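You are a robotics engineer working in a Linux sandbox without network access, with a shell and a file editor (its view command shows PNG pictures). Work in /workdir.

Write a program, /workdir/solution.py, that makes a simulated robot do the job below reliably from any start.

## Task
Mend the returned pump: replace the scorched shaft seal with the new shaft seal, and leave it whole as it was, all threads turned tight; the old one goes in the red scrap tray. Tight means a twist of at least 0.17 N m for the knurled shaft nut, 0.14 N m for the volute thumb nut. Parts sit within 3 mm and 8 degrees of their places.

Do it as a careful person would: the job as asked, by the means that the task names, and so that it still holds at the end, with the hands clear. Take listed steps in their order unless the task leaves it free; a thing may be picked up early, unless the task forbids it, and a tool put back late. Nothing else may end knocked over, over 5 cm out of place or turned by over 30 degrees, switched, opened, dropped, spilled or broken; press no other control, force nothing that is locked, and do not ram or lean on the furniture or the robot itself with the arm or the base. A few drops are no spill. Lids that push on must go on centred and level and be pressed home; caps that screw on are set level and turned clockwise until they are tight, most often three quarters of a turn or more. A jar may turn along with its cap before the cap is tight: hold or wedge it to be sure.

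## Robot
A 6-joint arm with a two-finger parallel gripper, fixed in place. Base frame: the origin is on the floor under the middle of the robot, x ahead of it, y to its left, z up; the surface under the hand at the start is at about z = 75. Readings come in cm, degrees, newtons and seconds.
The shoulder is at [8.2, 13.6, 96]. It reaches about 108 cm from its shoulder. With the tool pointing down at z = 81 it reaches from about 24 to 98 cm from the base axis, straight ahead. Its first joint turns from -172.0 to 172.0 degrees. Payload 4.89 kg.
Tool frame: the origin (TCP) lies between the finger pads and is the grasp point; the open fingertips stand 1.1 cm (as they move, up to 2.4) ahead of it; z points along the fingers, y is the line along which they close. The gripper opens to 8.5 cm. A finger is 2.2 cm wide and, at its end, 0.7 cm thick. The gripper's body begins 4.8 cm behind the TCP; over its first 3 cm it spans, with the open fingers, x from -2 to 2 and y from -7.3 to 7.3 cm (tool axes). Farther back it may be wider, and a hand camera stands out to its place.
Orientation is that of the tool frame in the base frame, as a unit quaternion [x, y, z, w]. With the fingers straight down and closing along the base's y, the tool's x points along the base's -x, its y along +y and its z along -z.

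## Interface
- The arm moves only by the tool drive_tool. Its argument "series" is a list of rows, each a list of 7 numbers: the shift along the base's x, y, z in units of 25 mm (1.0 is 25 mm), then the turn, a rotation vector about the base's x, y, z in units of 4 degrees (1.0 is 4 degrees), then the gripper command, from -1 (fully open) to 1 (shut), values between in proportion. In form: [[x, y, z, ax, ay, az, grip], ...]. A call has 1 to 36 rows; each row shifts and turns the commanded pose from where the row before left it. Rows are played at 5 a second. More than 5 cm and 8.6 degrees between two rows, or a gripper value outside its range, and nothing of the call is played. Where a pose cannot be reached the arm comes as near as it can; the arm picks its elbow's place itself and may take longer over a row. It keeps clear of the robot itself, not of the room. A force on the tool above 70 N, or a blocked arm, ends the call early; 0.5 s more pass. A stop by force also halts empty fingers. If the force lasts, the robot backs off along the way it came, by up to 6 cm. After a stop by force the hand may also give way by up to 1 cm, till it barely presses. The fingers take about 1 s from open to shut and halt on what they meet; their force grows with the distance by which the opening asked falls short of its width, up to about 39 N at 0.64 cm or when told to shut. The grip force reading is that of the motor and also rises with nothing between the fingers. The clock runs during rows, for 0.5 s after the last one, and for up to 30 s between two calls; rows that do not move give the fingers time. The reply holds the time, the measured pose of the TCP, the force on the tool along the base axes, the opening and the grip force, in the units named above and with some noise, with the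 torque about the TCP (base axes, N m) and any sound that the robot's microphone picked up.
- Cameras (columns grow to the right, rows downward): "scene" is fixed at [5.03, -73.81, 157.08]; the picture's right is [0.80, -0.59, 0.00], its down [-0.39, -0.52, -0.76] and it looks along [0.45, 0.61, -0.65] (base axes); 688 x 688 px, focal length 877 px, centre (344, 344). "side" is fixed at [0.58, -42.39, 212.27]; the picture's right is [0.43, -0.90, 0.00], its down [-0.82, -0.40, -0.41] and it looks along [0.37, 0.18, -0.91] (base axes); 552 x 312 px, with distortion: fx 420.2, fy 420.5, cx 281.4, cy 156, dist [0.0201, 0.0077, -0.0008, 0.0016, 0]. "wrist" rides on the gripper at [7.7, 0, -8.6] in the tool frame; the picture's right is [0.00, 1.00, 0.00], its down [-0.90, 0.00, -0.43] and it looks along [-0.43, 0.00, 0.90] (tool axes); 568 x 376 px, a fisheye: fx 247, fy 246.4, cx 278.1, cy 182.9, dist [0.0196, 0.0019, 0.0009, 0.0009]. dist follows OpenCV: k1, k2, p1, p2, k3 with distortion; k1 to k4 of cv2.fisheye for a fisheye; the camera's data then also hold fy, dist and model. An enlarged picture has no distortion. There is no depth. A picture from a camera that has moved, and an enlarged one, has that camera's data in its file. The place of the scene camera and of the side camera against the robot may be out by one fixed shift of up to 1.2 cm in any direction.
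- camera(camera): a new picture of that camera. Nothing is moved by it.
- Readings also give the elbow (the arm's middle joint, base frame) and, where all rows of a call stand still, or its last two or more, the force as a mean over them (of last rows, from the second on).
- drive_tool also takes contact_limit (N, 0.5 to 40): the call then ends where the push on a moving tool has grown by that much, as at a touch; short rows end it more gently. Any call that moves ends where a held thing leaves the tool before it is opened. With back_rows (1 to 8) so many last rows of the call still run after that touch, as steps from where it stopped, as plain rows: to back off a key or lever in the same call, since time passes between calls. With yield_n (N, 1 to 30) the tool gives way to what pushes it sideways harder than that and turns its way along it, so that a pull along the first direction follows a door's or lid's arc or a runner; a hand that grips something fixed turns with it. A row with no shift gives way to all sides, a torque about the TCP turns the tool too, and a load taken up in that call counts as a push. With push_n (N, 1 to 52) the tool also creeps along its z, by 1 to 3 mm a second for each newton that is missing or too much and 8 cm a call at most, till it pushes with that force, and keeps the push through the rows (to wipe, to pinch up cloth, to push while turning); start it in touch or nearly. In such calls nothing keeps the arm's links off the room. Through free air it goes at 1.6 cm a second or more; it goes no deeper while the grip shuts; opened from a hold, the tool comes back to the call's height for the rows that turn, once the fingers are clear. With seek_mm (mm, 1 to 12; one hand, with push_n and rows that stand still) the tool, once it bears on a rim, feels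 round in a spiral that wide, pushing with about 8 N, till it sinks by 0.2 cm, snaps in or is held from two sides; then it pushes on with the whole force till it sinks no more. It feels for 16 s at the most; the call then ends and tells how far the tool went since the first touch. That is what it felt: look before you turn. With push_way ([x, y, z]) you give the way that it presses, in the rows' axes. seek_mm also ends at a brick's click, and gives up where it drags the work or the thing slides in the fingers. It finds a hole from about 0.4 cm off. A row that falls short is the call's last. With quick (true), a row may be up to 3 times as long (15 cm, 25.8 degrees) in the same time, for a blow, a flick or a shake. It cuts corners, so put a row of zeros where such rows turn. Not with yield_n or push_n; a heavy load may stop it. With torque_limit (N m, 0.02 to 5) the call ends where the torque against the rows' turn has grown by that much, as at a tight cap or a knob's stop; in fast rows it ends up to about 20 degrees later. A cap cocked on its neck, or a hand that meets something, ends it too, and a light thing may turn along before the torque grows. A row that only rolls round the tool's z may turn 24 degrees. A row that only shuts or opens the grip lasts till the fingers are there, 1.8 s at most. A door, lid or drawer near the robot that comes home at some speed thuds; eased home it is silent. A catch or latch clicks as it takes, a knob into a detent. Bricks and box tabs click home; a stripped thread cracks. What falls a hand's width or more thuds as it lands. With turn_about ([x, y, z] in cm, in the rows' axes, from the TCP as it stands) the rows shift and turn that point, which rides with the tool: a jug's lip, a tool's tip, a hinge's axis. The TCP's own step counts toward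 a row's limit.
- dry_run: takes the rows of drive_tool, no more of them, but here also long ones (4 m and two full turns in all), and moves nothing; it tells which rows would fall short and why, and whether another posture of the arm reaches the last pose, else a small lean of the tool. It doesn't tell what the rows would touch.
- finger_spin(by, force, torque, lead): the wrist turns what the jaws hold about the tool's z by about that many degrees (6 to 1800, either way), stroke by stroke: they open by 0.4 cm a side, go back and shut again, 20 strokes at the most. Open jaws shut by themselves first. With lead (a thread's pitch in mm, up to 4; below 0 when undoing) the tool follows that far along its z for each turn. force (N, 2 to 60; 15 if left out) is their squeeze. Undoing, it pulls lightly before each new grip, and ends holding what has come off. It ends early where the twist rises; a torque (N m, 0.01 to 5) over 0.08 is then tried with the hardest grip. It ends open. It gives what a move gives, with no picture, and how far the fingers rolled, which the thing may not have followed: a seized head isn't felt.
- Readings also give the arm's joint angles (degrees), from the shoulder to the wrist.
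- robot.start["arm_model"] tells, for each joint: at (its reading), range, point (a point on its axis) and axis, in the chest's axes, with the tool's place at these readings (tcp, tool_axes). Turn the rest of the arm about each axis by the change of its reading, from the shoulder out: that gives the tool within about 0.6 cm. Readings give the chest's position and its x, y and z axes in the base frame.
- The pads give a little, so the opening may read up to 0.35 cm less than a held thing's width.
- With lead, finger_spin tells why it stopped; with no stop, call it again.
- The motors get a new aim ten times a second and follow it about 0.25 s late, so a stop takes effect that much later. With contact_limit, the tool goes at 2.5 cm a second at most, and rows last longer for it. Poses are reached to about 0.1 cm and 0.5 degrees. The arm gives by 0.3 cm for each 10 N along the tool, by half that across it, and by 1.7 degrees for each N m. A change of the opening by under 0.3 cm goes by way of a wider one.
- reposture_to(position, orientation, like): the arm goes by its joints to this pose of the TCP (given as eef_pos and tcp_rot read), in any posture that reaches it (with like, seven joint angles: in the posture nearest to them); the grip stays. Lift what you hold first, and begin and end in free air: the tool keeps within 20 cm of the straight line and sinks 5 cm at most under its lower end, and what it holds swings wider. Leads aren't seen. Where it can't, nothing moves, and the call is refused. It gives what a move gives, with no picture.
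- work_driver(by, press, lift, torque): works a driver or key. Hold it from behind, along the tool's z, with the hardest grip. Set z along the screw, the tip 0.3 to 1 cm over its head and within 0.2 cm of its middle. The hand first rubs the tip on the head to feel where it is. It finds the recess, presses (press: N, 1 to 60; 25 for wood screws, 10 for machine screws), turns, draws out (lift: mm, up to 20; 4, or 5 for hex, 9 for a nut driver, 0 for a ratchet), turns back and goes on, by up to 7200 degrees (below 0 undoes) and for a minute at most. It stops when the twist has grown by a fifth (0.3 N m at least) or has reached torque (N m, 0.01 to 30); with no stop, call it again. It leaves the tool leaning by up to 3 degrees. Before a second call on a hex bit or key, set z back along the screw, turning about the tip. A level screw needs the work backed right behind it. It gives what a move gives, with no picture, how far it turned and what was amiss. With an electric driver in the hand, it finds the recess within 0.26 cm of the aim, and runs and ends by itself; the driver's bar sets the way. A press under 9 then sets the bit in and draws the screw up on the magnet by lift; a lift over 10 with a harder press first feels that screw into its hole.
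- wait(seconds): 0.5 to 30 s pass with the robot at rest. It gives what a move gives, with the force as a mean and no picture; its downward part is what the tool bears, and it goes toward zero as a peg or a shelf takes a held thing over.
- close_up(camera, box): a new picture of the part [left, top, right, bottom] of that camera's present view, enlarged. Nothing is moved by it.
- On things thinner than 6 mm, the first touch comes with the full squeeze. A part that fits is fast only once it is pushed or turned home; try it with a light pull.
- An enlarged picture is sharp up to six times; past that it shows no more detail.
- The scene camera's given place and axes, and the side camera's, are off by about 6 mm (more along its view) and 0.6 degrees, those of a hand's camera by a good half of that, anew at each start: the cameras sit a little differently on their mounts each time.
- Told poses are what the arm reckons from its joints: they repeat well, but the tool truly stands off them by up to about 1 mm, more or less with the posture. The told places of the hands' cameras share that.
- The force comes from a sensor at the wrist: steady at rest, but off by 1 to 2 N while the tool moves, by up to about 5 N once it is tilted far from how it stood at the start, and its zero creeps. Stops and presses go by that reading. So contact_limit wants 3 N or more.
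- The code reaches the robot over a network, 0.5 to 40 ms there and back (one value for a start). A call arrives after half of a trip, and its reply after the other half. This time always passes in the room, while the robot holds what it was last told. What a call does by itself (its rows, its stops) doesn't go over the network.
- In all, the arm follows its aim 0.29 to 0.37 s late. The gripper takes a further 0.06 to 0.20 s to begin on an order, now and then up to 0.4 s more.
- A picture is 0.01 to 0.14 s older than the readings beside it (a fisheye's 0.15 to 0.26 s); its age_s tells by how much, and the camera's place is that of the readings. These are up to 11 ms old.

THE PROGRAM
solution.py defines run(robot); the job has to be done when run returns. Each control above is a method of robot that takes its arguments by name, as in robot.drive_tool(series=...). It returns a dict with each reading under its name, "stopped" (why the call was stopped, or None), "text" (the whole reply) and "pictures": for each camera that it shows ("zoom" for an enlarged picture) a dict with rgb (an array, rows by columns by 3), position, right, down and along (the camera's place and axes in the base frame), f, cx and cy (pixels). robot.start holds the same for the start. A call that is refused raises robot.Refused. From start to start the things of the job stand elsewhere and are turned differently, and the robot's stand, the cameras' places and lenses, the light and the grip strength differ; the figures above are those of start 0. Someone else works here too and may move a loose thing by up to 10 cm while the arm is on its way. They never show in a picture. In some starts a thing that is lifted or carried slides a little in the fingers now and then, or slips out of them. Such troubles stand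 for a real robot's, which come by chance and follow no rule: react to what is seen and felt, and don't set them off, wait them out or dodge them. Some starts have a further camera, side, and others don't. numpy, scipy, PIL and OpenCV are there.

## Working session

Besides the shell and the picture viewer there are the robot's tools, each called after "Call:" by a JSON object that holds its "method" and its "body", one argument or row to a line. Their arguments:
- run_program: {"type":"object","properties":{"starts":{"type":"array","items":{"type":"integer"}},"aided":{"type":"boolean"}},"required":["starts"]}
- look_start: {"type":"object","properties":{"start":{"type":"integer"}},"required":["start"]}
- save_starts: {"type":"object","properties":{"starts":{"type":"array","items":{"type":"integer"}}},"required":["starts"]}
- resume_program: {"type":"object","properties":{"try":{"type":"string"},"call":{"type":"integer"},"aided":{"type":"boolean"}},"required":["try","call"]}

Start 0 reads:
time_s: 0.0
eef_pos: [47.12, 7.03, 119.48]
tcp_rot: [0.0, 1.0, 0.0, 0.0]
wrist_force: [0.0, 0.0, 0.0]
torque: [0.0, 0.0, 0.0]
grip_width: 8.52
grip_force: 0.0
joint angles: [-9.1, -12.5, 0.0, 93.4, 80.9, 90.0, -9.0]
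elbow: [-3.01, 2.09, 137.5]
chest position: [0.01, -0.0, 96.01]
chest axes: [[1.0, 0.0004, 0.0], [-0.0004, 1.0, 0.0], [0.0, 0.0, 1.0]]
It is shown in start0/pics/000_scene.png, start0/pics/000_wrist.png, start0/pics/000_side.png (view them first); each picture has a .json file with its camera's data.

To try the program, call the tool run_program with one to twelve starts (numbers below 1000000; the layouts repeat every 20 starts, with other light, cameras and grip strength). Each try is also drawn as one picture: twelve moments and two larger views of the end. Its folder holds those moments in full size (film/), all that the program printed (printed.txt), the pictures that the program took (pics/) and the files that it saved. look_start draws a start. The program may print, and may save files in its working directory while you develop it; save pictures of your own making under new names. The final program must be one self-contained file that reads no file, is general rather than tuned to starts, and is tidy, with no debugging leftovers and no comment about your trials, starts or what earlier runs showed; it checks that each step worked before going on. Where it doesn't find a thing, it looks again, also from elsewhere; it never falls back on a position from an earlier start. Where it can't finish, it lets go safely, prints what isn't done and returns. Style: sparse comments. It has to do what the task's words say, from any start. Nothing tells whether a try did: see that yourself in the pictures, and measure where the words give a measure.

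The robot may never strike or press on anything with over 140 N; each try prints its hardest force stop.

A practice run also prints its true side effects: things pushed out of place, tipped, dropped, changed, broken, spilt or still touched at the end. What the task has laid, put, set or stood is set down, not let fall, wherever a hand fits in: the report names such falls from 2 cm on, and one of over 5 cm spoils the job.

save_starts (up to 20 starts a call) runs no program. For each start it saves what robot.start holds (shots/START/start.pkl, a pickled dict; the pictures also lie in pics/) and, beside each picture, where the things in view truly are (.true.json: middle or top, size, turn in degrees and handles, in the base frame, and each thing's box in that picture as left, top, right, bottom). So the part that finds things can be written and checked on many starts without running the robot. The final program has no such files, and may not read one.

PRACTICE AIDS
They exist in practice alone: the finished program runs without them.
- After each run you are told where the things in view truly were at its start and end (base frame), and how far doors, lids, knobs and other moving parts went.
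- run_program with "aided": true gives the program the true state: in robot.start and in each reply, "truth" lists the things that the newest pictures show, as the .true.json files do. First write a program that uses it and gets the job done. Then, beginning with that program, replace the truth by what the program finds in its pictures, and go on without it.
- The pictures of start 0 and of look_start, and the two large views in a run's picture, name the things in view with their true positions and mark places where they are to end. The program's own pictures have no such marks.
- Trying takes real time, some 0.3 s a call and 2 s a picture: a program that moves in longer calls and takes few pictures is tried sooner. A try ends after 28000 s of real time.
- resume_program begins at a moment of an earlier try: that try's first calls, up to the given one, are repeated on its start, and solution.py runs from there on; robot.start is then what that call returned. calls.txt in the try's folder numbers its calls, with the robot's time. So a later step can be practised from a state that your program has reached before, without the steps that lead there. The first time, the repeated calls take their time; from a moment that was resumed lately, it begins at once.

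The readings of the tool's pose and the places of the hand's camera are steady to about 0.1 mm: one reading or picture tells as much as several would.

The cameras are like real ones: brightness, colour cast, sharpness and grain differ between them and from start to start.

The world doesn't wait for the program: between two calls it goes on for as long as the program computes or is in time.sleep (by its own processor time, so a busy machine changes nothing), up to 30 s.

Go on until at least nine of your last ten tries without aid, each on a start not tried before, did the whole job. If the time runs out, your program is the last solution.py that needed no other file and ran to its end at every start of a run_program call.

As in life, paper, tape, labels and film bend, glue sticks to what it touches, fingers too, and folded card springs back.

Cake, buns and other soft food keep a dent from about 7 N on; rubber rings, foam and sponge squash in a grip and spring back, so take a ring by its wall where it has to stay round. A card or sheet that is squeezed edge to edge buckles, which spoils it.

```bash
cd /workdir; ls -laR . | head -50; cat start0/pics/*.json; nproc; free -g; python3 --version
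```

```text
.:
total 16
drwxr-xr-x  4 agent agent 4096 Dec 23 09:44 .
drwxr-xr-x 22 root  root  4096 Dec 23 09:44 ..
drwxr-xr-x  2 agent agent 4096 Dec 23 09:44 pics
drwxr-xr-x  3 agent agent 4096 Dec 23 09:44 start0

./pics:
total 8
drwxr-xr-x 2 agent agent 4096 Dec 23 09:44 .
drwxr-xr-x 4 agent agent 4096 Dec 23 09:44 ..

./start0:
total 12
drwxr-xr-x 3 agent agent 4096 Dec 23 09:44 .
drwxr-xr-x 4 agent agent 4096 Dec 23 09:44 ..
drwxr-xr-x 2 agent agent 4096 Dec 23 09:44 pics

./start0/pics:
total 1156
drwxr-xr-x 2 agent agent   4096 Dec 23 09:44 .
drwxr-xr-x 3 agent agent   4096 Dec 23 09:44 ..
-rw-r--r-- 1 agent agent    195 Jan  1  1970 000_scene.json
-rw-r--r-- 1 agent agent 628327 Jan  1  1970 000_scene.png
-rw-r--r-- 1 agent agent    274 Jan  1  1970 000_side.json
-rw-r--r-- 1 agent agent 223730 Jan  1  1970 000_side.png
-rw-r--r-- 1 agent agent    264 Jan  1  1970 000_wrist.json
-rw-r--r-- 1 agent agent 305689 Jan  1  1970 000_wrist.png
{"position": [5.03, -73.81, 157.08], "right": [0.8041, -0.5945, 0.0], "down": [-0.3851, -0.5208, -0.7619], "along": [0.453, 0.6126, -0.6477], "f": 876.7, "cx": 344.0, "cy": 344.0, "age_s": 0.076}{"position": [0.58, -42.39, 212.27], "right": [0.4328, -0.9015, 0.0], "down": [-0.8232, -0.3952, -0.4075], "along": [0.3674, 0.1764, -0.9132], "f": 420.2, "cx": 281.4, "cy": 156.0, "fy": 420.5, "dist": [0.0201, 0.0077, -0.0008, 0.0016, 0], "model": "radial", "age_s": 0.112}{"position": [39.46, 6.98, 128.13], "right": [-0.0002, 1.0, 0.0], "down": [0.9025, 0.0002, 0.4306], "along": [0.4306, 0.0001, -0.9025], "f": 247.0, "cx": 278.1, "cy": 182.9, "fy": 246.4, "dist": [0.0196, 0.0019, 0.0009, 0.0009], "model": "fisheye", "age_s": 0.195}2
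               total        used        free      shared  buff/cache   available
Mem:               3           0           3           0           0           3
Swap:              0           0           0
Python 3.13.15
```

View /workdir/start0/pics/000_scene.png

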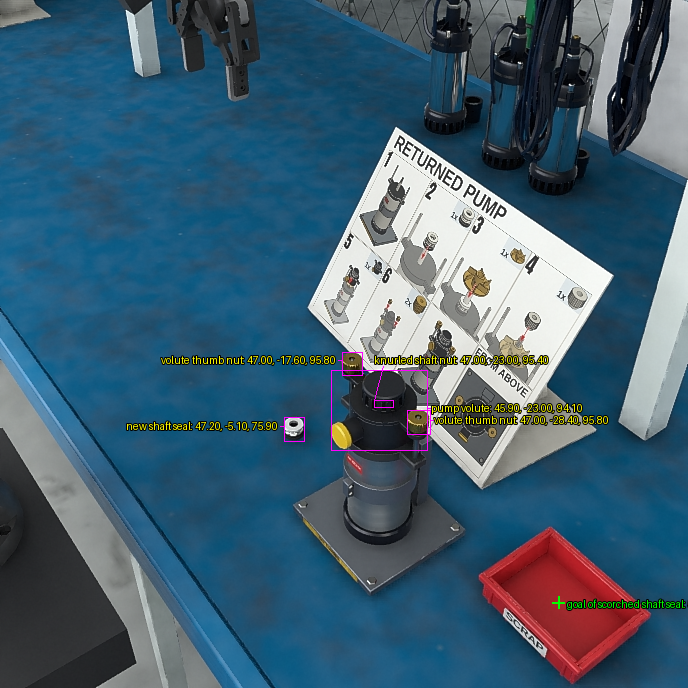

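View /workdir/start0/pics/000_wrist.png

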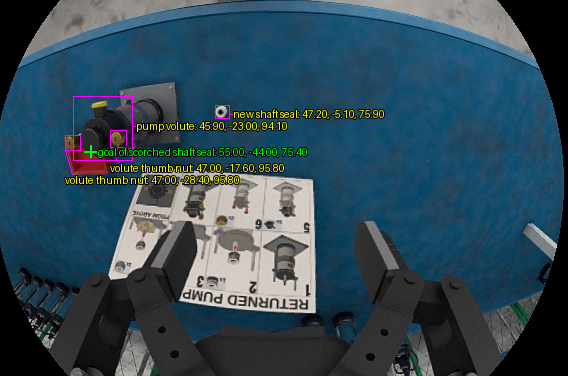

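View /workdir/start0/pics/000_side.png

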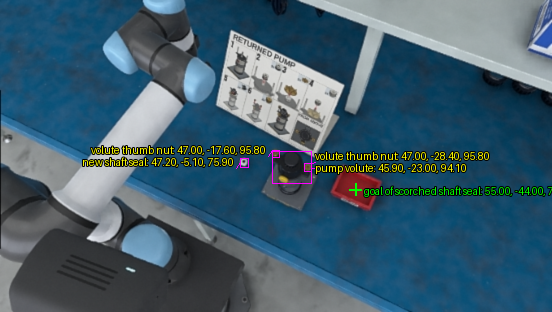

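Call:
{"method": "save_starts", "body": {
  "starts": [0,1,2,3,4,5,6,7,8,9,10,11,12,13,14,15,16,17,18,19]
}}

```text
shots/0: start.pkl, pics/000_scene.true.json, pics/000_wrist.true.json, pics/000_side.true.json
shots/1: start.pkl, pics/000_scene.true.json, pics/000_wrist.true.json, pics/000_side.true.json
shots/2: start.pkl, pics/000_scene.true.json, pics/000_wrist.true.json, pics/000_side.true.json
shots/3: start.pkl, pics/000_scene.true.json, pics/000_wrist.true.json, pics/000_side.true.json
shots/4: start.pkl, pics/000_scene.true.json, pics/000_wrist.true.json, pics/000_side.true.json
shots/5: start.pkl, pics/000_scene.true.json, pics/000_wrist.true.json, pics/000_side.true.json
shots/6: start.pkl, pics/000_scene.true.json, pics/000_wrist.true.json, pics/000_side.true.json
shots/7: start.pkl, pics/000_scene.true.json, pics/000_wrist.true.json, pics/000_side.true.json
shots/8: start.pkl, pics/000_scene.true.json, pics/000_wrist.true.json, pics/000_side.true.json
shots/9: start.pkl, pics/000_scene.true.json, pics/000_wrist.true.json, pics/000_side.true.json
shots/10: start.pkl, pics/000_scene.true.json, pics/000_wrist.true.json, pics/000_side.true.json
shots/11: start.pkl, pics/000_scene.true.json, pics/000_wrist.true.json, pics/000_side.true.json
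shots/12: start.pkl, pics/000_scene.true.json, pics/000_wrist.true.json, pics/000_side.true.json
shots/13: start.pkl, pics/000_scene.true.json, pics/000_wrist.true.json, pics/000_side.true.json
shots/14: start.pkl, pics/000_scene.true.json, pics/000_wrist.true.json, pics/000_side.true.json
shots/15: start.pkl, pics/000_scene.true.json, pics/000_wrist.true.json, pics/000_side.true.json
shots/16: start.pkl, pics/000_scene.true.json, pics/000_wrist.true.json, pics/000_side.true.json
shots/17: start.pkl, pics/000_scene.true.json, pics/000_wrist.true.json, pics/000_side.true.json
shots/18: start.pkl, pics/000_scene.true.json, pics/000_wrist.true.json, pics/000_side.true.json
shots/19: start.pkl, pics/000_scene.true.json, pics/000_wrist.true.json, pics/000_side.true.json
```

```bash
cd /workdir; ls -R shots/0; cat shots/0/pics/000_scene.true.json; echo; python3 -c "
import pickle
s=pickle.load(open('shots/0/start.pkl','rb'))
for k,v in s.items():
    if k=='pictures':
        for c,p in v.items(): print(c,{a:(b.shape if a=='rgb' else b) for a,b in p.items()})
    else: print(k,v)
"; pip list 2>/dev/null
```

```text
shots/0:
pics
start.pkl

shots/0/pics:
000_scene.json
000_scene.png
000_scene.true.json
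000_side.json
000_side.png
000_side.true.json
000_wrist.json
000_wrist.png
000_wrist.true.json
{"time_s": 0.0, "things": [{"name": "new shaft seal", "centre": [47.2, -5.1, 75.9], "size": [2.6, 2.6, 1.8], "yaw": -42.0, "tilt": 0, "foot_top_z": [75.0, 76.8], "box": [284, 417, 304, 441]}, {"name": "pump volute", "centre": [45.9, -23.0, 94.1], "size": [12.8, 9.3, 6.2], "yaw": -90.0, "tilt": 0, "foot_top_z": [91.0, 97.2], "box": [331, 370, 427, 450]}, {"name": "knurled shaft nut", "centre": [47.0, -23.0, 95.4], "size": [2.4, 2.4, 1.7], "yaw": -90.0, "tilt": 0, "foot_top_z": [94.6, 96.3], "box": [374, 400, 393, 407]}, {"name": "volute thumb nut", "centre": [47.0, -17.6, 95.8], "size": [2.2, 2.2, 1.7], "yaw": -90.0, "tilt": 0, "foot_top_z": [95.0, 96.7], "box": [342, 352, 362, 375]}, {"name": "volute thumb nut", "centre": [47.0, -28.4, 95.8], "size": [2.2, 2.2, 1.7], "yaw": -90.0, "tilt": 0, "foot_top_z": [95.0, 96.7], "box": [407, 410, 430, 434]}, {"name": "red scrap tray", "top": [55.0, -44.0, 75.4], "size": [11.8, 8.8], "yaw": -90.0}]}
stopped None
text time_s: 0.0
eef_pos: [47.12, 7.03, 119.48]
tcp_rot: [0.0, 1.0, 0.0, 0.0]
wrist_force: [0.0, 0.0, 0.0]
torque: [0.0, 0.0, 0.0]
grip_width: 8.52
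grip_force: 0.0
joint angles: [-9.1, -12.5, 0.0, 93.4, 80.9, 90.0, -9.0]
elbow: [-3.01, 2.09, 137.5]
chest position: [0.01, -0.0, 96.01]
chest axes: [[1.0, 0.0004, 0.0], [-0.0004, 1.0, 0.0], [0.0, 0.0, 1.0]]
time_s 0.0
eef_pos [47.12, 7.03, 119.48]
tcp_rot [0.0, 1.0, 0.0, 0.0]
wrist_force [0.0, 0.0, 0.0]
torque [0.0, 0.0, 0.0]
grip_width 8.52
grip_force 0.0
joint angles [-9.1, -12.5, 0.0, 93.4, 80.9, 90.0, -9.0]
elbow [-3.01, 2.09, 137.5]
chest position [0.01, -0.0, 96.01]
chest axes [[1.0, 0.0004, 0.0], [-0.0004, 1.0, 0.0], [0.0, 0.0, 1.0]]
scene {'position': array([  5.03, -73.81, 157.08]), 'right': array([ 0.8041, -0.5945,  0.    ]), 'down': array([-0.3851, -0.5208, -0.7619]), 'along': array([ 0.453 ,  0.6126, -0.6477]), 'f': 876.7, 'cx': 344.0, 'cy': 344.0, 'age_s': 0.076, 'rgb': (688, 688, 3)}
wrist {'position': array([ 39.46,   6.98, 128.13]), 'right': array([-2.e-04,  1.e+00,  0.e+00]), 'down': array([9.025e-01, 2.000e-04, 4.306e-01]), 'along': array([ 4.306e-01,  1.000e-04, -9.025e-01]), 'f': 247.0, 'cx': 278.1, 'cy': 182.9, 'fy': 246.4, 'dist': array([0.0196, 0.0019, 0.0009, 0.0009]), 'model': 'fisheye', 'age_s': 0.195, 'rgb': (376, 568, 3)}
side {'position': array([  0.58, -42.39, 212.27]), 'right': array([ 0.4328, -0.9015,  0.    ]), 'down': array([-0.8232, -0.3952, -0.4075]), 'along': array([ 0.3674,  0.1764, -0.9132]), 'f': 420.2, 'cx': 281.4, 'cy': 156.0, 'fy': 420.5, 'dist': array([ 0.0201,  0.0077, -0.0008,  0.0016,  0.    ]), 'model': 'radial', 'age_s': 0.112, 'rgb': (312, 552, 3)}
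arm_model {'at': [-9.06, -12.51, 0.0, 93.41, 80.92, 90.01, -9.04], 'range': [[-170.0, 170.0], [-95.0, 112.0], [0.0, 0.0], [2.0, 164.0], [-66.0, 273.0], [-170.0, 170.0], [-175.0, 175.0]], 'point': [[6.0, 0.0, 0.0], [8.17, 13.63, 0.0], [8.17, 13.63, 0.0], [-2.98, 2.14, 41.49], [35.24, -3.95, 47.69], [37.24, 8.59, 47.69], [47.12, 7.01, 37.7]], 'axis': [[0.0, 0.0, 1.0], [0.1574, 0.9875, 0.0], [0.0, 0.0, 0.0], [0.1574, 0.9875, 0.0], [-0.1574, -0.9875, 0.0], [-0.9875, 0.1574, -0.0004], [0.0004, -0.0002, -1.0]], 'slides': [False, False, False, False, False, False, False], 'tcp': [47.13, 7.01, 23.49], 'tool_axes': [[-1.0, 0.0002, -0.0004], [0.0002, 1.0, -0.0002], [0.0004, -0.0002, -1.0]]}
```

```bash
cd /workdir; cat > mont.py <<'E'
import pickle,numpy as np,cv2,sys
ims=[]
for i in range(20):
    s=pickle.load(open(f'shots/{i}/start.pkl','rb'))
    im=s['pictures']['scene']['rgb']
    print(i,im.shape,s['eef_pos'],s['tcp_rot'],s['pictures']['scene']['position'],s['pictures']['scene']['f'],list(s['pictures']), s['pictures']['wrist']['rgb'].shape, s['pictures']['wrist']['f'],s['pictures']['wrist'].get('model'),s['chest position'] if 'chest position' in s else '')
    im=cv2.resize(im,(480,480)); cv2.putText(im,str(i),(5,25),0,1,(255,255,0),2); ims.append(im)
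for k in range(2):
    rows=[np.hstack(ims[k*12+j*4:k*12+j*4+4]) for j in range(3 if k==0 else 2)]
    cv2.imwrite(f'm{k}.png',np.vstack(rows)[:,:,::-1])
E
python3 mont.py
```

```text
0 (688, 688, 3) [47.12, 7.03, 119.48] [0.0, 1.0, 0.0, 0.0] [  5.03 -73.81 157.08] 876.7 ['scene', 'wrist', 'side'] (376, 568, 3) 247.0 fisheye [0.01, -0.0, 96.01]
1 (688, 688, 3) [29.54, -37.11, 122.23] [0.0, 1.0, 0.0, 0.0] [ 21.    30.92 181.53] 945.1 ['scene', 'wrist', 'side'] (376, 568, 3) 247.0 fisheye [-0.01, 0.01, 96.0]
2 (688, 688, 3) [8.0, -46.72, 120.28] [0.0, 1.0, 0.0, 0.0] [ 78.68  30.09 174.02] 945.1 ['scene', 'wrist', 'side'] (376, 568, 3) 247.0 fisheye [-0.0, 0.01, 96.01]
3 (688, 688, 3) [19.89, -46.63, 123.29] [0.0, 1.0, 0.0, 0.0] [ 43.46  13.25 156.24] 780.0 ['scene', 'wrist', 'side'] (376, 568, 3) 247.0 fisheye [-0.0, 0.03, 96.0]
4 (688, 688, 3) [21.4, -45.97, 120.5] [0.0, 1.0, -0.001, 0.0] [-42.29 -87.04 154.3 ] 801.7 ['scene', 'wrist', 'side'] (376, 568, 3) 247.0 fisheye [0.02, -0.01, 95.99]
5 (688, 688, 3) [-26.1, -73.06, 112.69] [0.0, 1.0, 0.0, 0.0] [ 32.81   4.72 173.59] 705.9 ['scene', 'wrist', 'side'] (376, 568, 3) 247.0 fisheye [-0.02, -0.01, 95.99]
6 (688, 688, 3) [18.45, -43.74, 124.52] [0.0, 1.0, -0.001, 0.0] [ 22.39   4.78 171.  ] 887.8 ['scene', 'wrist', 'side'] (376, 568, 3) 247.0 fisheye [-0.01, -0.01, 96.0]
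7 (688, 688, 3) [47.15, -30.29, 117.97] [0.0, 1.0, 0.0, 0.0] [-35.67 -75.71 163.06] 827.3 ['scene', 'wrist', 'side'] (376, 568, 3) 247.0 fisheye [0.01, -0.01, 95.98]
8 (688, 688, 3) [31.83, -46.89, 117.8] [0.0, 1.0, 0.0, -0.001] [-48.79 -70.87 157.23] 812.0 ['scene', 'wrist', 'side'] (376, 568, 3) 247.0 fisheye [-0.01, 0.02, 95.99]
9 (688, 688, 3) [19.19, -41.33, 124.74] [0.0, 1.0, 0.0, 0.0] [-54.22 -66.9  150.77] 899.4 ['scene', 'wrist', 'side'] (376, 568, 3) 247.0 fisheye [0.0, -0.0, 96.0]
10 (688, 688, 3) [28.75, -37.72, 120.06] [0.0, 1.0, -0.001, 0.0] [-44.47 -76.45 148.52] 811.6 ['scene', 'wrist', 'side'] (376, 568, 3) 247.0 fisheye [0.01, 0.01, 95.99]
11 (688, 688, 3) [-3.13, -55.93, 121.85] [0.0, 1.0, 0.0, 0.0] [ 45.53   5.02 167.3 ] 796.8 ['scene', 'wrist', 'side'] (376, 568, 3) 247.0 fisheye [0.01, -0.01, 96.01]
12 (688, 688, 3) [47.33, -30.01, 121.03] [0.001, 1.0, 0.0, -0.001] [-30.96 -67.37 165.3 ] 834.8 ['scene', 'wrist', 'side'] (376, 568, 3) 247.0 fisheye [0.01, -0.01, 96.0]
13 (688, 688, 3) [41.79, -22.55, 125.06] [-0.001, 1.0, 0.0, -0.001] [-19.77 -60.04 173.49] 878.6 ['scene', 'wrist', 'side'] (376, 568, 3) 247.0 fisheye [0.01, -0.01, 96.01]
14 (688, 688, 3) [28.33, -48.39, 117.2] [0.0, 1.0, 0.0, 0.0] [ 49.26  13.59 164.66] 755.3 ['scene', 'wrist', 'side'] (376, 568, 3) 247.0 fisheye [0.02, 0.01, 95.97]
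15 (688, 688, 3) [16.28, -49.49, 119.32] [-0.001, 1.0, -0.001, -0.003] [ 44.67   6.68 155.49] 788.1 ['scene', 'wrist', 'side'] (376, 568, 3) 247.0 fisheye [-0.0, -0.0, 95.98]
16 (688, 688, 3) [-15.51, -75.99, 112.62] [0.0, 1.0, 0.001, 0.001] [ 41.53  30.63 183.05] 945.1 ['scene', 'wrist', 'side'] (376, 568, 3) 247.0 fisheye [-0.0, 0.02, 95.97]
17 (688, 688, 3) [-4.39, -53.88, 118.35] [0.0, 1.0, 0.0, 0.0] [ 43.28  32.9  181.33] 945.1 ['scene', 'wrist', 'side'] (376, 568, 3) 247.0 fisheye [-0.02, -0.0, 96.01]
18 (688, 688, 3) [6.07, -47.96, 121.94] [0.001, 1.0, 0.0, 0.0] [-51.82 -72.5  153.28] 887.4 ['scene', 'wrist', 'side'] (376, 568, 3) 247.0 fisheye [0.01, -0.01, 96.01]
19 (688, 688, 3) [43.42, -23.35, 125.77] [0.0, 1.0, -0.001, 0.001] [-32.85 -58.52 147.47] 779.9 ['scene', 'wrist', 'side'] (376, 568, 3) 247.0 fisheye [-0.01, -0.01, 96.0]
```

View /workdir/m0.png

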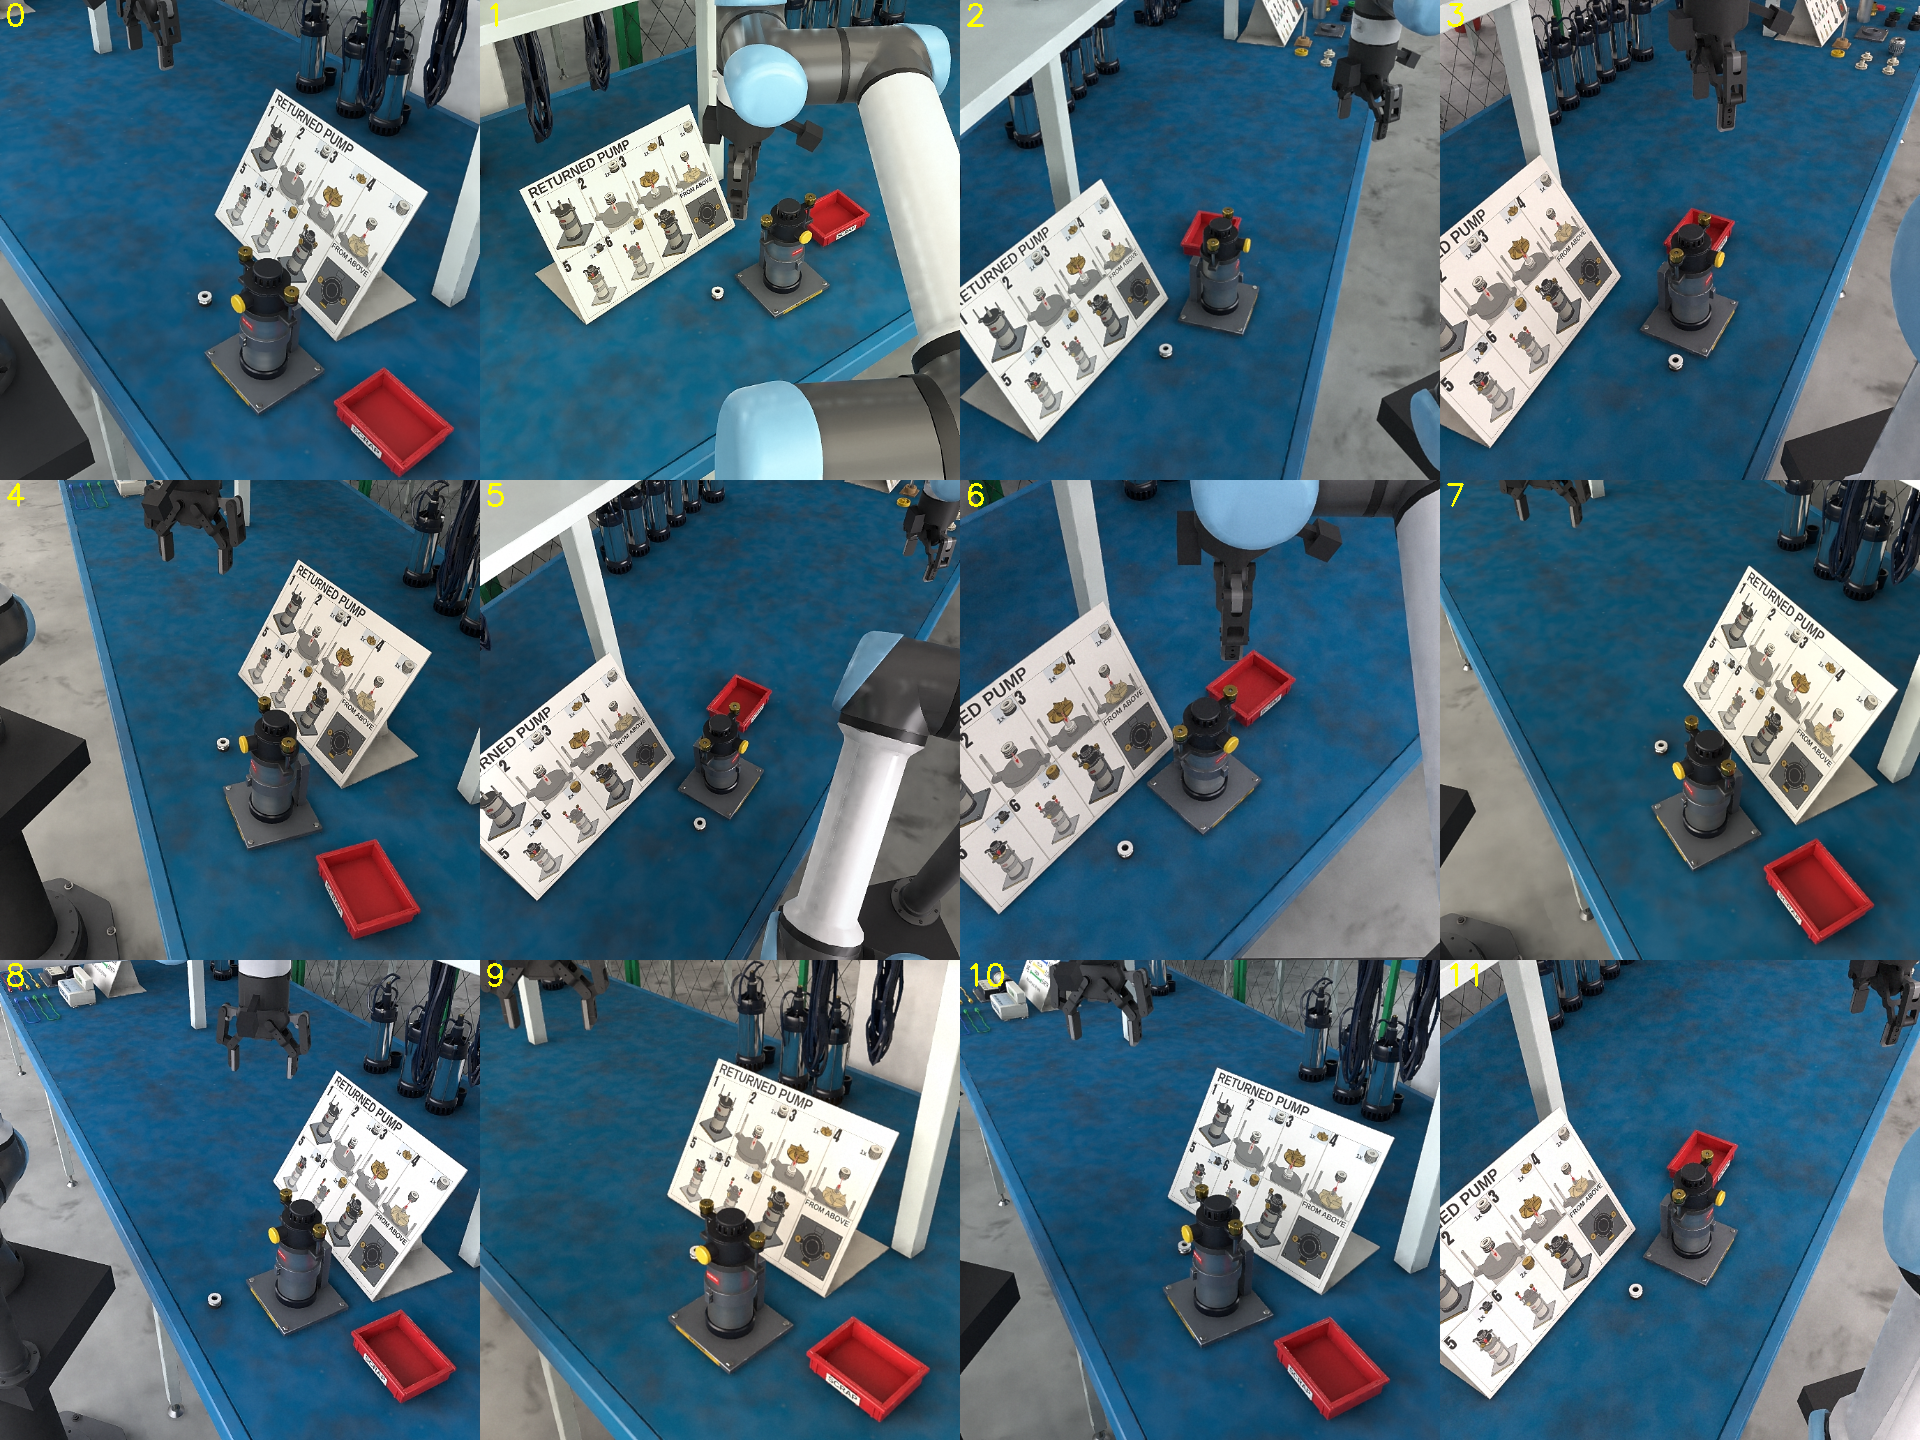

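View /workdir/m1.png

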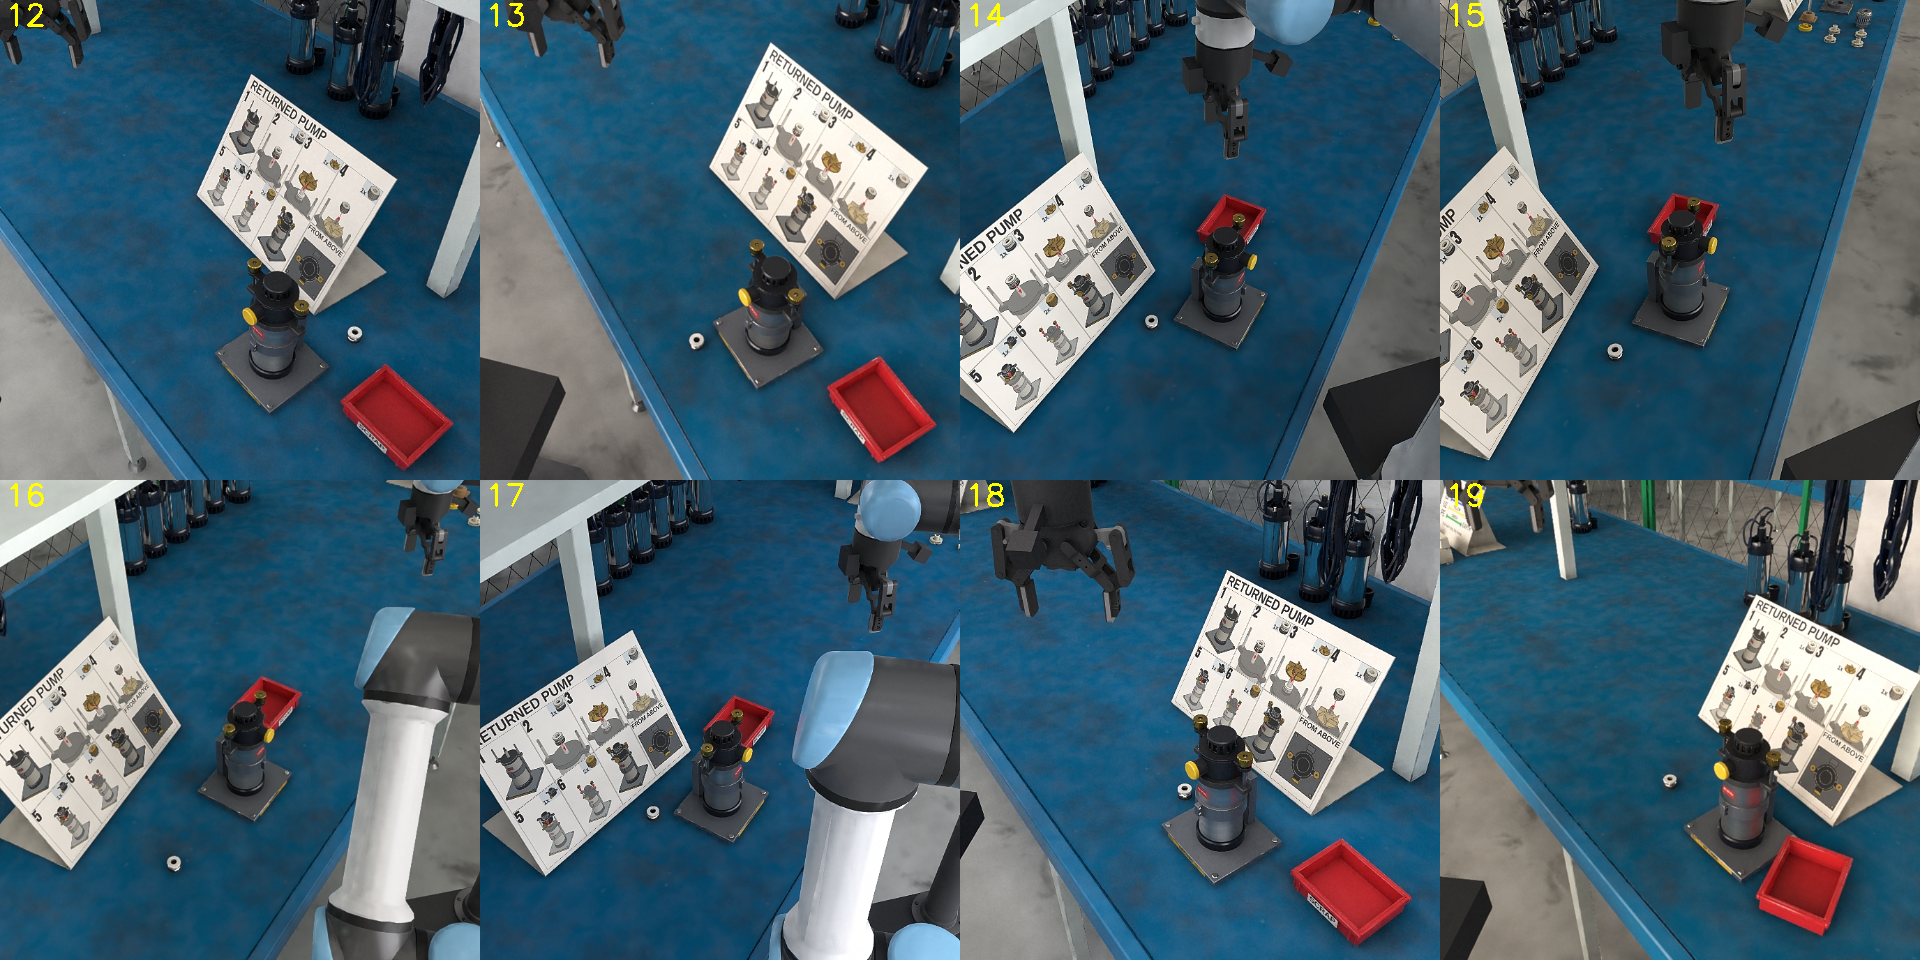

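```bash
cd /workdir; python3 -c "
import json
for i in range(20):
    T={}
    for c in ['scene','wrist','side']:
        for t in json.load(open(f'shots/{i}/pics/000_{c}.true.json'))['things']:
            T[(t['name'],tuple(t.get('centre',t.get('top'))))]=t
    print(i)
    for t in T.values(): print('   ',t['name'],t.get('centre',t.get('top')),t['size'],t['yaw'],t.get('foot_top_z'))
"
```

```text
0
    new shaft seal [47.2, -5.1, 75.9] [2.6, 2.6, 1.8] -42.0 [75.0, 76.8]
    pump volute [45.9, -23.0, 94.1] [12.8, 9.3, 6.2] -90.0 [91.0, 97.2]
    knurled shaft nut [47.0, -23.0, 95.4] [2.4, 2.4, 1.7] -90.0 [94.6, 96.3]
    volute thumb nut [47.0, -17.6, 95.8] [2.2, 2.2, 1.7] -90.0 [95.0, 96.7]
    volute thumb nut [47.0, -28.4, 95.8] [2.2, 2.2, 1.7] -90.0 [95.0, 96.7]
    red scrap tray [55.0, -44.0, 75.4] [11.8, 8.8] -90.0 None
1
    new shaft seal [36.9, -57.4, 75.9] [2.6, 2.6, 1.8] -169.0 [75.0, 76.8]
    pump volute [23.2, -62.8, 94.1] [12.8, 9.3, 6.2] -135.0 [91.0, 97.2]
    volute thumb nut [27.9, -59.8, 95.8] [2.2, 2.2, 1.7] -135.0 [95.0, 96.7]
    volute thumb nut [20.2, -67.5, 95.8] [2.2, 2.2, 1.7] -135.0 [95.0, 96.7]
    red scrap tray [14.8, -84.1, 75.4] [11.8, 8.8] -135.0 None
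2
    new shaft seal [43.8, -53.0, 75.9] [2.6, 2.6, 1.8] -94.0 [75.0, 76.8]
    pump volute [26.8, -59.3, 94.1] [12.8, 9.3, 6.2] -135.0 [91.0, 97.2]
    volute thumb nut [31.4, -56.3, 95.8] [2.2, 2.2, 1.7] -135.0 [95.0, 96.7]
    volute thumb nut [23.7, -63.9, 95.8] [2.2, 2.2, 1.7] -135.0 [95.0, 96.7]
    red scrap tray [18.4, -80.6, 75.4] [11.8, 8.8] -135.0 None
3
    new shaft seal [26.6, -43.2, 75.9] [2.6, 2.6, 1.8] -17.0 [75.0, 76.8]
    pump volute [19.7, -52.2, 94.1] [12.8, 9.3, 6.2] -135.0 [91.0, 97.2]
    volute thumb nut [24.3, -49.2, 95.8] [2.2, 2.2, 1.7] -135.0 [95.0, 96.7]
    volute thumb nut [16.7, -56.9, 95.8] [2.2, 2.2, 1.7] -135.0 [95.0, 96.7]
    red scrap tray [11.3, -73.5, 75.4] [11.8, 8.8] -135.0 None
4
    new shaft seal [31.1, -44.4, 75.9] [2.6, 2.6, 1.8] 1.0 [75.0, 76.8]
    pump volute [19.7, -59.3, 94.1] [12.8, 9.3, 6.2] -135.0 [91.0, 97.2]
    knurled shaft nut [20.5, -60.1, 95.4] [2.4, 2.4, 1.7] -135.0 [94.6, 96.3]
    volute thumb nut [24.3, -56.3, 95.8] [2.2, 2.2, 1.7] -135.0 [95.0, 96.7]
    volute thumb nut [16.7, -63.9, 95.8] [2.2, 2.2, 1.7] -135.0 [95.0, 96.7]
    red scrap tray [11.3, -80.6, 75.4] [11.8, 8.8] -135.0 None
5
    new shaft seal [27.4, -42.9, 75.9] [2.6, 2.6, 1.8] 175.0 [75.0, 76.8]
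    pump volute [19.7, -52.2, 94.1] [12.8, 9.3, 6.2] -135.0 [91.0, 97.2]
    volute thumb nut [24.3, -49.2, 95.8] [2.2, 2.2, 1.7] -135.0 [95.0, 96.7]
    volute thumb nut [16.7, -56.9, 95.8] [2.2, 2.2, 1.7] -135.0 [95.0, 96.7]
    red scrap tray [11.3, -73.5, 75.4] [11.8, 8.8] -135.0 None
6
    new shaft seal [33.6, -40.0, 75.9] [2.6, 2.6, 1.8] -139.0 [75.0, 76.8]
    pump volute [19.7, -52.2, 94.1] [12.8, 9.3, 6.2] -135.0 [91.0, 97.2]
    volute thumb nut [24.3, -49.2, 95.8] [2.2, 2.2, 1.7] -135.0 [95.0, 96.7]
    volute thumb nut [16.7, -56.9, 95.8] [2.2, 2.2, 1.7] -135.0 [95.0, 96.7]
    red scrap tray [11.3, -73.5, 75.4] [11.8, 8.8] -135.0 None
7
    new shaft seal [38.5, -51.1, 75.9] [2.6, 2.6, 1.8] -54.0 [75.0, 76.8]
    pump volute [23.2, -62.8, 94.1] [12.8, 9.3, 6.2] -135.0 [91.0, 97.2]
    knurled shaft nut [24.0, -63.6, 95.4] [2.4, 2.4, 1.7] -135.0 [94.6, 96.3]
    volute thumb nut [27.8, -59.8, 95.8] [2.2, 2.2, 1.7] -135.0 [95.0, 96.7]
    volute thumb nut [20.2, -67.5, 95.8] [2.2, 2.2, 1.7] -135.0 [95.0, 96.7]
    red scrap tray [14.8, -84.1, 75.4] [11.8, 8.8] -135.0 None
8
    new shaft seal [17.3, -42.4, 75.9] [2.6, 2.6, 1.8] -141.0 [75.0, 76.8]
    pump volute [23.2, -55.8, 94.1] [12.8, 9.3, 6.2] -135.0 [91.0, 97.2]
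    knurled shaft nut [24.0, -56.6, 95.4] [2.4, 2.4, 1.7] -135.0 [94.6, 96.3]
    volute thumb nut [27.8, -52.8, 95.8] [2.2, 2.2, 1.7] -135.0 [95.0, 96.7]
    volute thumb nut [20.2, -60.4, 95.8] [2.2, 2.2, 1.7] -135.0 [95.0, 96.7]
    red scrap tray [14.8, -77.1, 75.4] [11.8, 8.8] -135.0 None
    leaflet [48.8, -63.8, 88.3] [42.0, 19.3, 26.5] -138.0 [75.0, 101.5]
9
    new shaft seal [33.5, -56.8, 75.9] [2.6, 2.6, 1.8] 22.0 [75.0, 76.8]
    pump volute [16.2, -62.8, 94.1] [12.8, 9.3, 6.2] -135.0 [91.0, 97.2]
    knurled shaft nut [17.0, -63.6, 95.4] [2.4, 2.4, 1.7] -135.0 [94.6, 96.3]
    volute thumb nut [20.8, -59.8, 95.8] [2.2, 2.2, 1.7] -135.0 [95.0, 96.7]
    volute thumb nut [13.2, -67.5, 95.8] [2.2, 2.2, 1.7] -135.0 [95.0, 96.7]
    red scrap tray [7.8, -84.1, 75.4] [11.8, 8.8] -135.0 None
10
    new shaft seal [35.9, -46.6, 75.9] [2.6, 2.6, 1.8] 160.0 [75.0, 76.8]
    pump volute [23.2, -55.8, 94.1] [12.8, 9.3, 6.2] -135.0 [91.0, 97.2]
    knurled shaft nut [24.0, -56.6, 95.4] [2.4, 2.4, 1.7] -135.0 [94.6, 96.3]
    volute thumb nut [27.9, -52.8, 95.8] [2.2, 2.2, 1.7] -135.0 [95.0, 96.7]
    volute thumb nut [20.2, -60.4, 95.8] [2.2, 2.2, 1.7] -135.0 [95.0, 96.7]
    red scrap tray [14.8, -77.1, 75.4] [11.8, 8.8] -135.0 None
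11
    new shaft seal [37.5, -48.8, 75.9] [2.6, 2.6, 1.8] -178.0 [75.0, 76.8]
    pump volute [23.2, -55.8, 94.1] [12.8, 9.3, 6.2] -135.0 [91.0, 97.2]
    volute thumb nut [27.8, -52.8, 95.8] [2.2, 2.2, 1.7] -135.0 [95.0, 96.7]
    volute thumb nut [20.2, -60.4, 95.8] [2.2, 2.2, 1.7] -135.0 [95.0, 96.7]
    red scrap tray [14.8, -77.1, 75.4] [11.8, 8.8] -135.0 None
12
    new shaft seal [34.5, -81.9, 75.9] [2.6, 2.6, 1.8] 75.0 [75.0, 76.8]
    pump volute [26.7, -66.4, 94.1] [12.8, 9.3, 6.2] -135.0 [91.0, 97.2]
    knurled shaft nut [27.6, -67.2, 95.4] [2.4, 2.4, 1.7] -135.0 [94.6, 96.3]
    volute thumb nut [31.4, -63.4, 95.8] [2.2, 2.2, 1.7] -135.0 [95.0, 96.7]
    volute thumb nut [23.7, -71.0, 95.8] [2.2, 2.2, 1.7] -135.0 [95.0, 96.7]
    red scrap tray [18.4, -87.7, 75.4] [11.8, 8.8] -135.0 None
13
    new shaft seal [30.2, -41.1, 75.9] [2.6, 2.6, 1.8] 100.0 [75.0, 76.8]
    pump volute [33.8, -52.2, 94.1] [12.8, 9.3, 6.2] -135.0 [91.0, 97.2]
    volute thumb nut [38.5, -49.2, 95.8] [2.2, 2.2, 1.7] -135.0 [95.0, 96.7]
    volute thumb nut [30.8, -56.9, 95.8] [2.2, 2.2, 1.7] -135.0 [95.0, 96.7]
    red scrap tray [25.5, -73.5, 75.4] [11.8, 8.8] -135.0 None
14
    new shaft seal [42.1, -46.1, 75.9] [2.6, 2.6, 1.8] -179.0 [75.0, 76.8]
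    pump volute [26.8, -45.1, 94.1] [12.8, 9.3, 6.2] -135.0 [91.0, 97.2]
    volute thumb nut [31.4, -42.1, 95.8] [2.2, 2.2, 1.7] -135.0 [95.0, 96.7]
    volute thumb nut [23.8, -49.8, 95.8] [2.2, 2.2, 1.7] -135.0 [95.0, 96.7]
    red scrap tray [18.4, -66.5, 75.4] [11.8, 8.8] -135.0 None
15
    new shaft seal [31.9, -51.1, 75.9] [2.6, 2.6, 1.8] -73.0 [75.0, 76.8]
    pump volute [16.1, -55.8, 94.1] [12.8, 9.3, 6.2] -135.0 [91.0, 97.2]
    knurled shaft nut [17.0, -56.6, 95.4] [2.4, 2.4, 1.7] -135.0 [94.6, 96.3]
    volute thumb nut [20.8, -52.8, 95.8] [2.2, 2.2, 1.7] -135.0 [95.0, 96.7]
    volute thumb nut [13.1, -60.4, 95.8] [2.2, 2.2, 1.7] -135.0 [95.0, 96.7]
    red scrap tray [7.8, -77.1, 75.4] [11.8, 8.8] -135.0 None
16
    new shaft seal [41.3, -39.6, 75.9] [2.6, 2.6, 1.8] 89.0 [75.0, 76.8]
    pump volute [23.2, -55.8, 94.1] [12.8, 9.3, 6.2] -135.0 [91.0, 97.2]
    volute thumb nut [27.8, -52.8, 95.8] [2.2, 2.2, 1.7] -135.0 [95.0, 96.7]
    volute thumb nut [20.2, -60.4, 95.8] [2.2, 2.2, 1.7] -135.0 [95.0, 96.7]
    red scrap tray [14.8, -77.1, 75.4] [11.8, 8.8] -135.0 None
17
    new shaft seal [34.8, -53.4, 75.9] [2.6, 2.6, 1.8] -144.0 [75.0, 76.8]
    pump volute [19.7, -52.2, 94.1] [12.8, 9.3, 6.2] -135.0 [91.0, 97.2]
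    volute thumb nut [24.3, -49.2, 95.8] [2.2, 2.2, 1.7] -135.0 [95.0, 96.7]
    volute thumb nut [16.7, -56.9, 95.8] [2.2, 2.2, 1.7] -135.0 [95.0, 96.7]
    red scrap tray [11.3, -73.5, 75.4] [11.8, 8.8] -135.0 None
18
    new shaft seal [25.7, -56.0, 75.9] [2.6, 2.6, 1.8] -59.0 [75.0, 76.8]
    pump volute [16.1, -62.8, 94.1] [12.8, 9.3, 6.2] -135.0 [91.0, 97.2]
    knurled shaft nut [17.0, -63.6, 95.4] [2.4, 2.4, 1.7] -135.0 [94.6, 96.3]
    volute thumb nut [20.8, -59.8, 95.8] [2.2, 2.2, 1.7] -135.0 [95.0, 96.7]
    volute thumb nut [13.1, -67.5, 95.8] [2.2, 2.2, 1.7] -135.0 [95.0, 96.7]
    red scrap tray [7.8, -84.1, 75.4] [11.8, 8.8] -135.0 None
19
    new shaft seal [46.3, -45.8, 75.9] [2.6, 2.6, 1.8] -42.0 [75.0, 76.8]
    pump volute [33.8, -59.3, 94.1] [12.8, 9.3, 6.2] -135.0 [91.0, 97.2]
    knurled shaft nut [34.6, -60.1, 95.4] [2.4, 2.4, 1.7] -135.0 [94.6, 96.3]
    volute thumb nut [38.5, -56.3, 95.8] [2.2, 2.2, 1.7] -135.0 [95.0, 96.7]
    volute thumb nut [30.8, -63.9, 95.8] [2.2, 2.2, 1.7] -135.0 [95.0, 96.7]
    red scrap tray [24.2, -70.4, 75.4] [11.8, 8.8] -22.0 None
```

```bash
cd /workdir; cat > solution.py <<'E'
import numpy as np
def run(robot):
    print(robot.start.get('truth'))
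    for box in ([300,120,620,490],[340,140,470,270],[400,180,530,330],[470,230,620,380],[300,240,430,380],[420,350,550,490],[320,340,440,460],[270,400,320,450],[280,330,480,600]):
        r=robot.close_up(camera='scene',box=box)
        p=r['pictures']['zoom']
        print(r['text'],{k:(v.shape if k=='rgb' else v) for k,v in p.items()})
    r=robot.close_up(camera='wrist',box=[100,170,330,320])
    p=r['pictures']['zoom']
    print(r['text'],{k:(v.shape if k=='rgb' else v) for k,v in p.items()})
    r=robot.drive_tool(series=[[0,-1,0,0,0,0,-1]]*4)
    print(r['text'],list(r['pictures']), list(r))
E
```

```text
(no output)
```

Call:
{"method": "run_program", "body": {
  "starts": [0],
  "aided": true
}}

```text
start 0: the program ran to its end; ended at 2 s after 11 calls; force stops 0; side effects: none; picture: runs/002_start0/film.png
truly, at the start (base frame, cm): new shaft seal middle [47.2, -5.1, 75.9], turned -42.0 degrees; pump volute middle [45.9, -23.0, 94.1], turned -90.0 degrees; knurled shaft nut middle [47.0, -23.0, 95.4], turned -90.0 degrees; volute thumb nut middle [47.0, -17.6, 95.8], turned -90.0 degrees; volute thumb nut middle [47.0, -28.4, 95.8], turned -90.0 degrees; red scrap tray top [55.0, -44.0, 75.4], turned -90.0 degrees
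truly, at the end (base frame, cm): new shaft seal middle [47.2, -5.1, 75.9], turned -42.0 degrees; open impeller middle [47.0, -23.0, 93.7], turned -90.0 degrees; pump volute middle [45.9, -23.0, 94.1], turned -90.0 degrees; knurled shaft nut middle [47.0, -23.0, 95.4], turned -90.0 degrees; volute thumb nut middle [47.0, -17.6, 95.8], turned -90.0 degrees; volute thumb nut middle [47.0, -28.4, 95.8], turned -90.0 degrees; red scrap tray top [55.0, -44.0, 75.4], turned -90.0 degrees; leaflet middle [71.4, -6.4, 88.3], turned -95.0 degrees
: 0.095, 'rgb': (688, 688, 3)}
4.91 times; it has an f, cx and cy of its own {'position': array([  5.03, -73.81, 157.08]), 'right': array([ 0.8041, -0.5945,  0.    ]), 'down': array([-0.3851, -0.5208, -0.7619]), 'along': array([ 0.453 ,  0.6126, -0.6477]), 'f': 4308.3, 'cx': 240.8, 'cy': 511.1, 'age_s': 0.079, 'rgb': (688, 688, 3)}
4.91 times; it has an f, cx and cy of its own {'position': array([  5.03, -73.81, 157.08]), 'right': array([ 0.8041, -0.5945,  0.    ]), 'down': array([-0.3851, -0.5208, -0.7619]), 'along': array([ 0.453 ,  0.6126, -0.6477]), 'f': 4308.3, 'cx': -348.9, 'cy': -29.5, 'age_s': 0.072, 'rgb': (688, 688, 3)}
5.73 times; it has an f, cx and cy of its own {'position': array([  5.03, -73.81, 157.08]), 'right': array([ 0.8041, -0.5945,  0.    ]), 'down': array([-0.3851, -0.5208, -0.7619]), 'along': array([ 0.453 ,  0.6126, -0.6477]), 'f': 5026.3, 'cx': 137.6, 'cy': 22.9, 'age_s': 0.122, 'rgb': (688, 688, 3)}
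13.76 times; it has an f, cx and cy of its own {'position': array([  5.03, -73.81, 157.08]), 'right': array([ 0.8041, -0.5945,  0.    ]), 'down': array([-0.3851, -0.5208, -0.7619]), 'along': array([ 0.453 ,  0.6126, -0.6477]), 'f': 12063.2, 'cx': 1018.2, 'cy': -770.6, 'age_s': 0.115, 'rgb': (688, 688, 3)}
2.55 times; it has an f, cx and cy of its own {'position': array([  5.03, -73.81, 157.08]), 'right': array([ 0.8041, -0.5945,  0.    ]), 'down': array([-0.3851, -0.5208, -0.7619]), 'along': array([ 0.453 ,  0.6126, -0.6477]), 'f': 2233.9, 'cx': 252.3, 'cy': 35.7, 'age_s': 0.108, 'rgb': (688, 688, 3)}
1.88 times; it has an f, cx and cy of its own {'position': array([ 39.46,   6.96, 128.13]), 'right': array([3.e-04, 1.e+00, 1.e-04]), 'down': array([ 9.026e-01, -3.000e-04,  4.304e-01]), 'along': array([ 0.4304,  0.    , -0.9026]), 'f': 464.1, 'cx': 457.9, 'cy': 121.6, 'age_s': 0.187, 'rgb': (568, 568, 3)}
time_s: 2.1
eef_pos: [47.1, -3.01, 119.54]
tcp_rot: [0.0, 1.0, 0.001, 0.0]
wrist_force: [0.6, -0.2, -0.2]
torque: [0.01, 0.11, 0.02]
grip_width: 8.52
grip_force: 0.1
joint angles: [-23.2, -13.2, 0.0, 93.9, 80.7, 89.9, -23.2]
elbow: [-2.71, 4.49, 137.4]
joints allow a turn about the tool's z of: [190.0, -150.0]
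chest position: [0.01, -0.0, 96.01]
chest axes: [[1.0, 0.0, 0.0], [0.0, 1.0, 0.0], [0.0, 0.0, 1.0]] [] ['stopped', 'text', 'time_s', 'eef_pos', 'tcp_rot', 'wrist_force', 'torque', 'grip_width', 'grip_force', 'joint angles', 'elbow', "joints allow a turn about the tool's z of", 'chest position', 'chest axes', 'truth', 'pictures']
```

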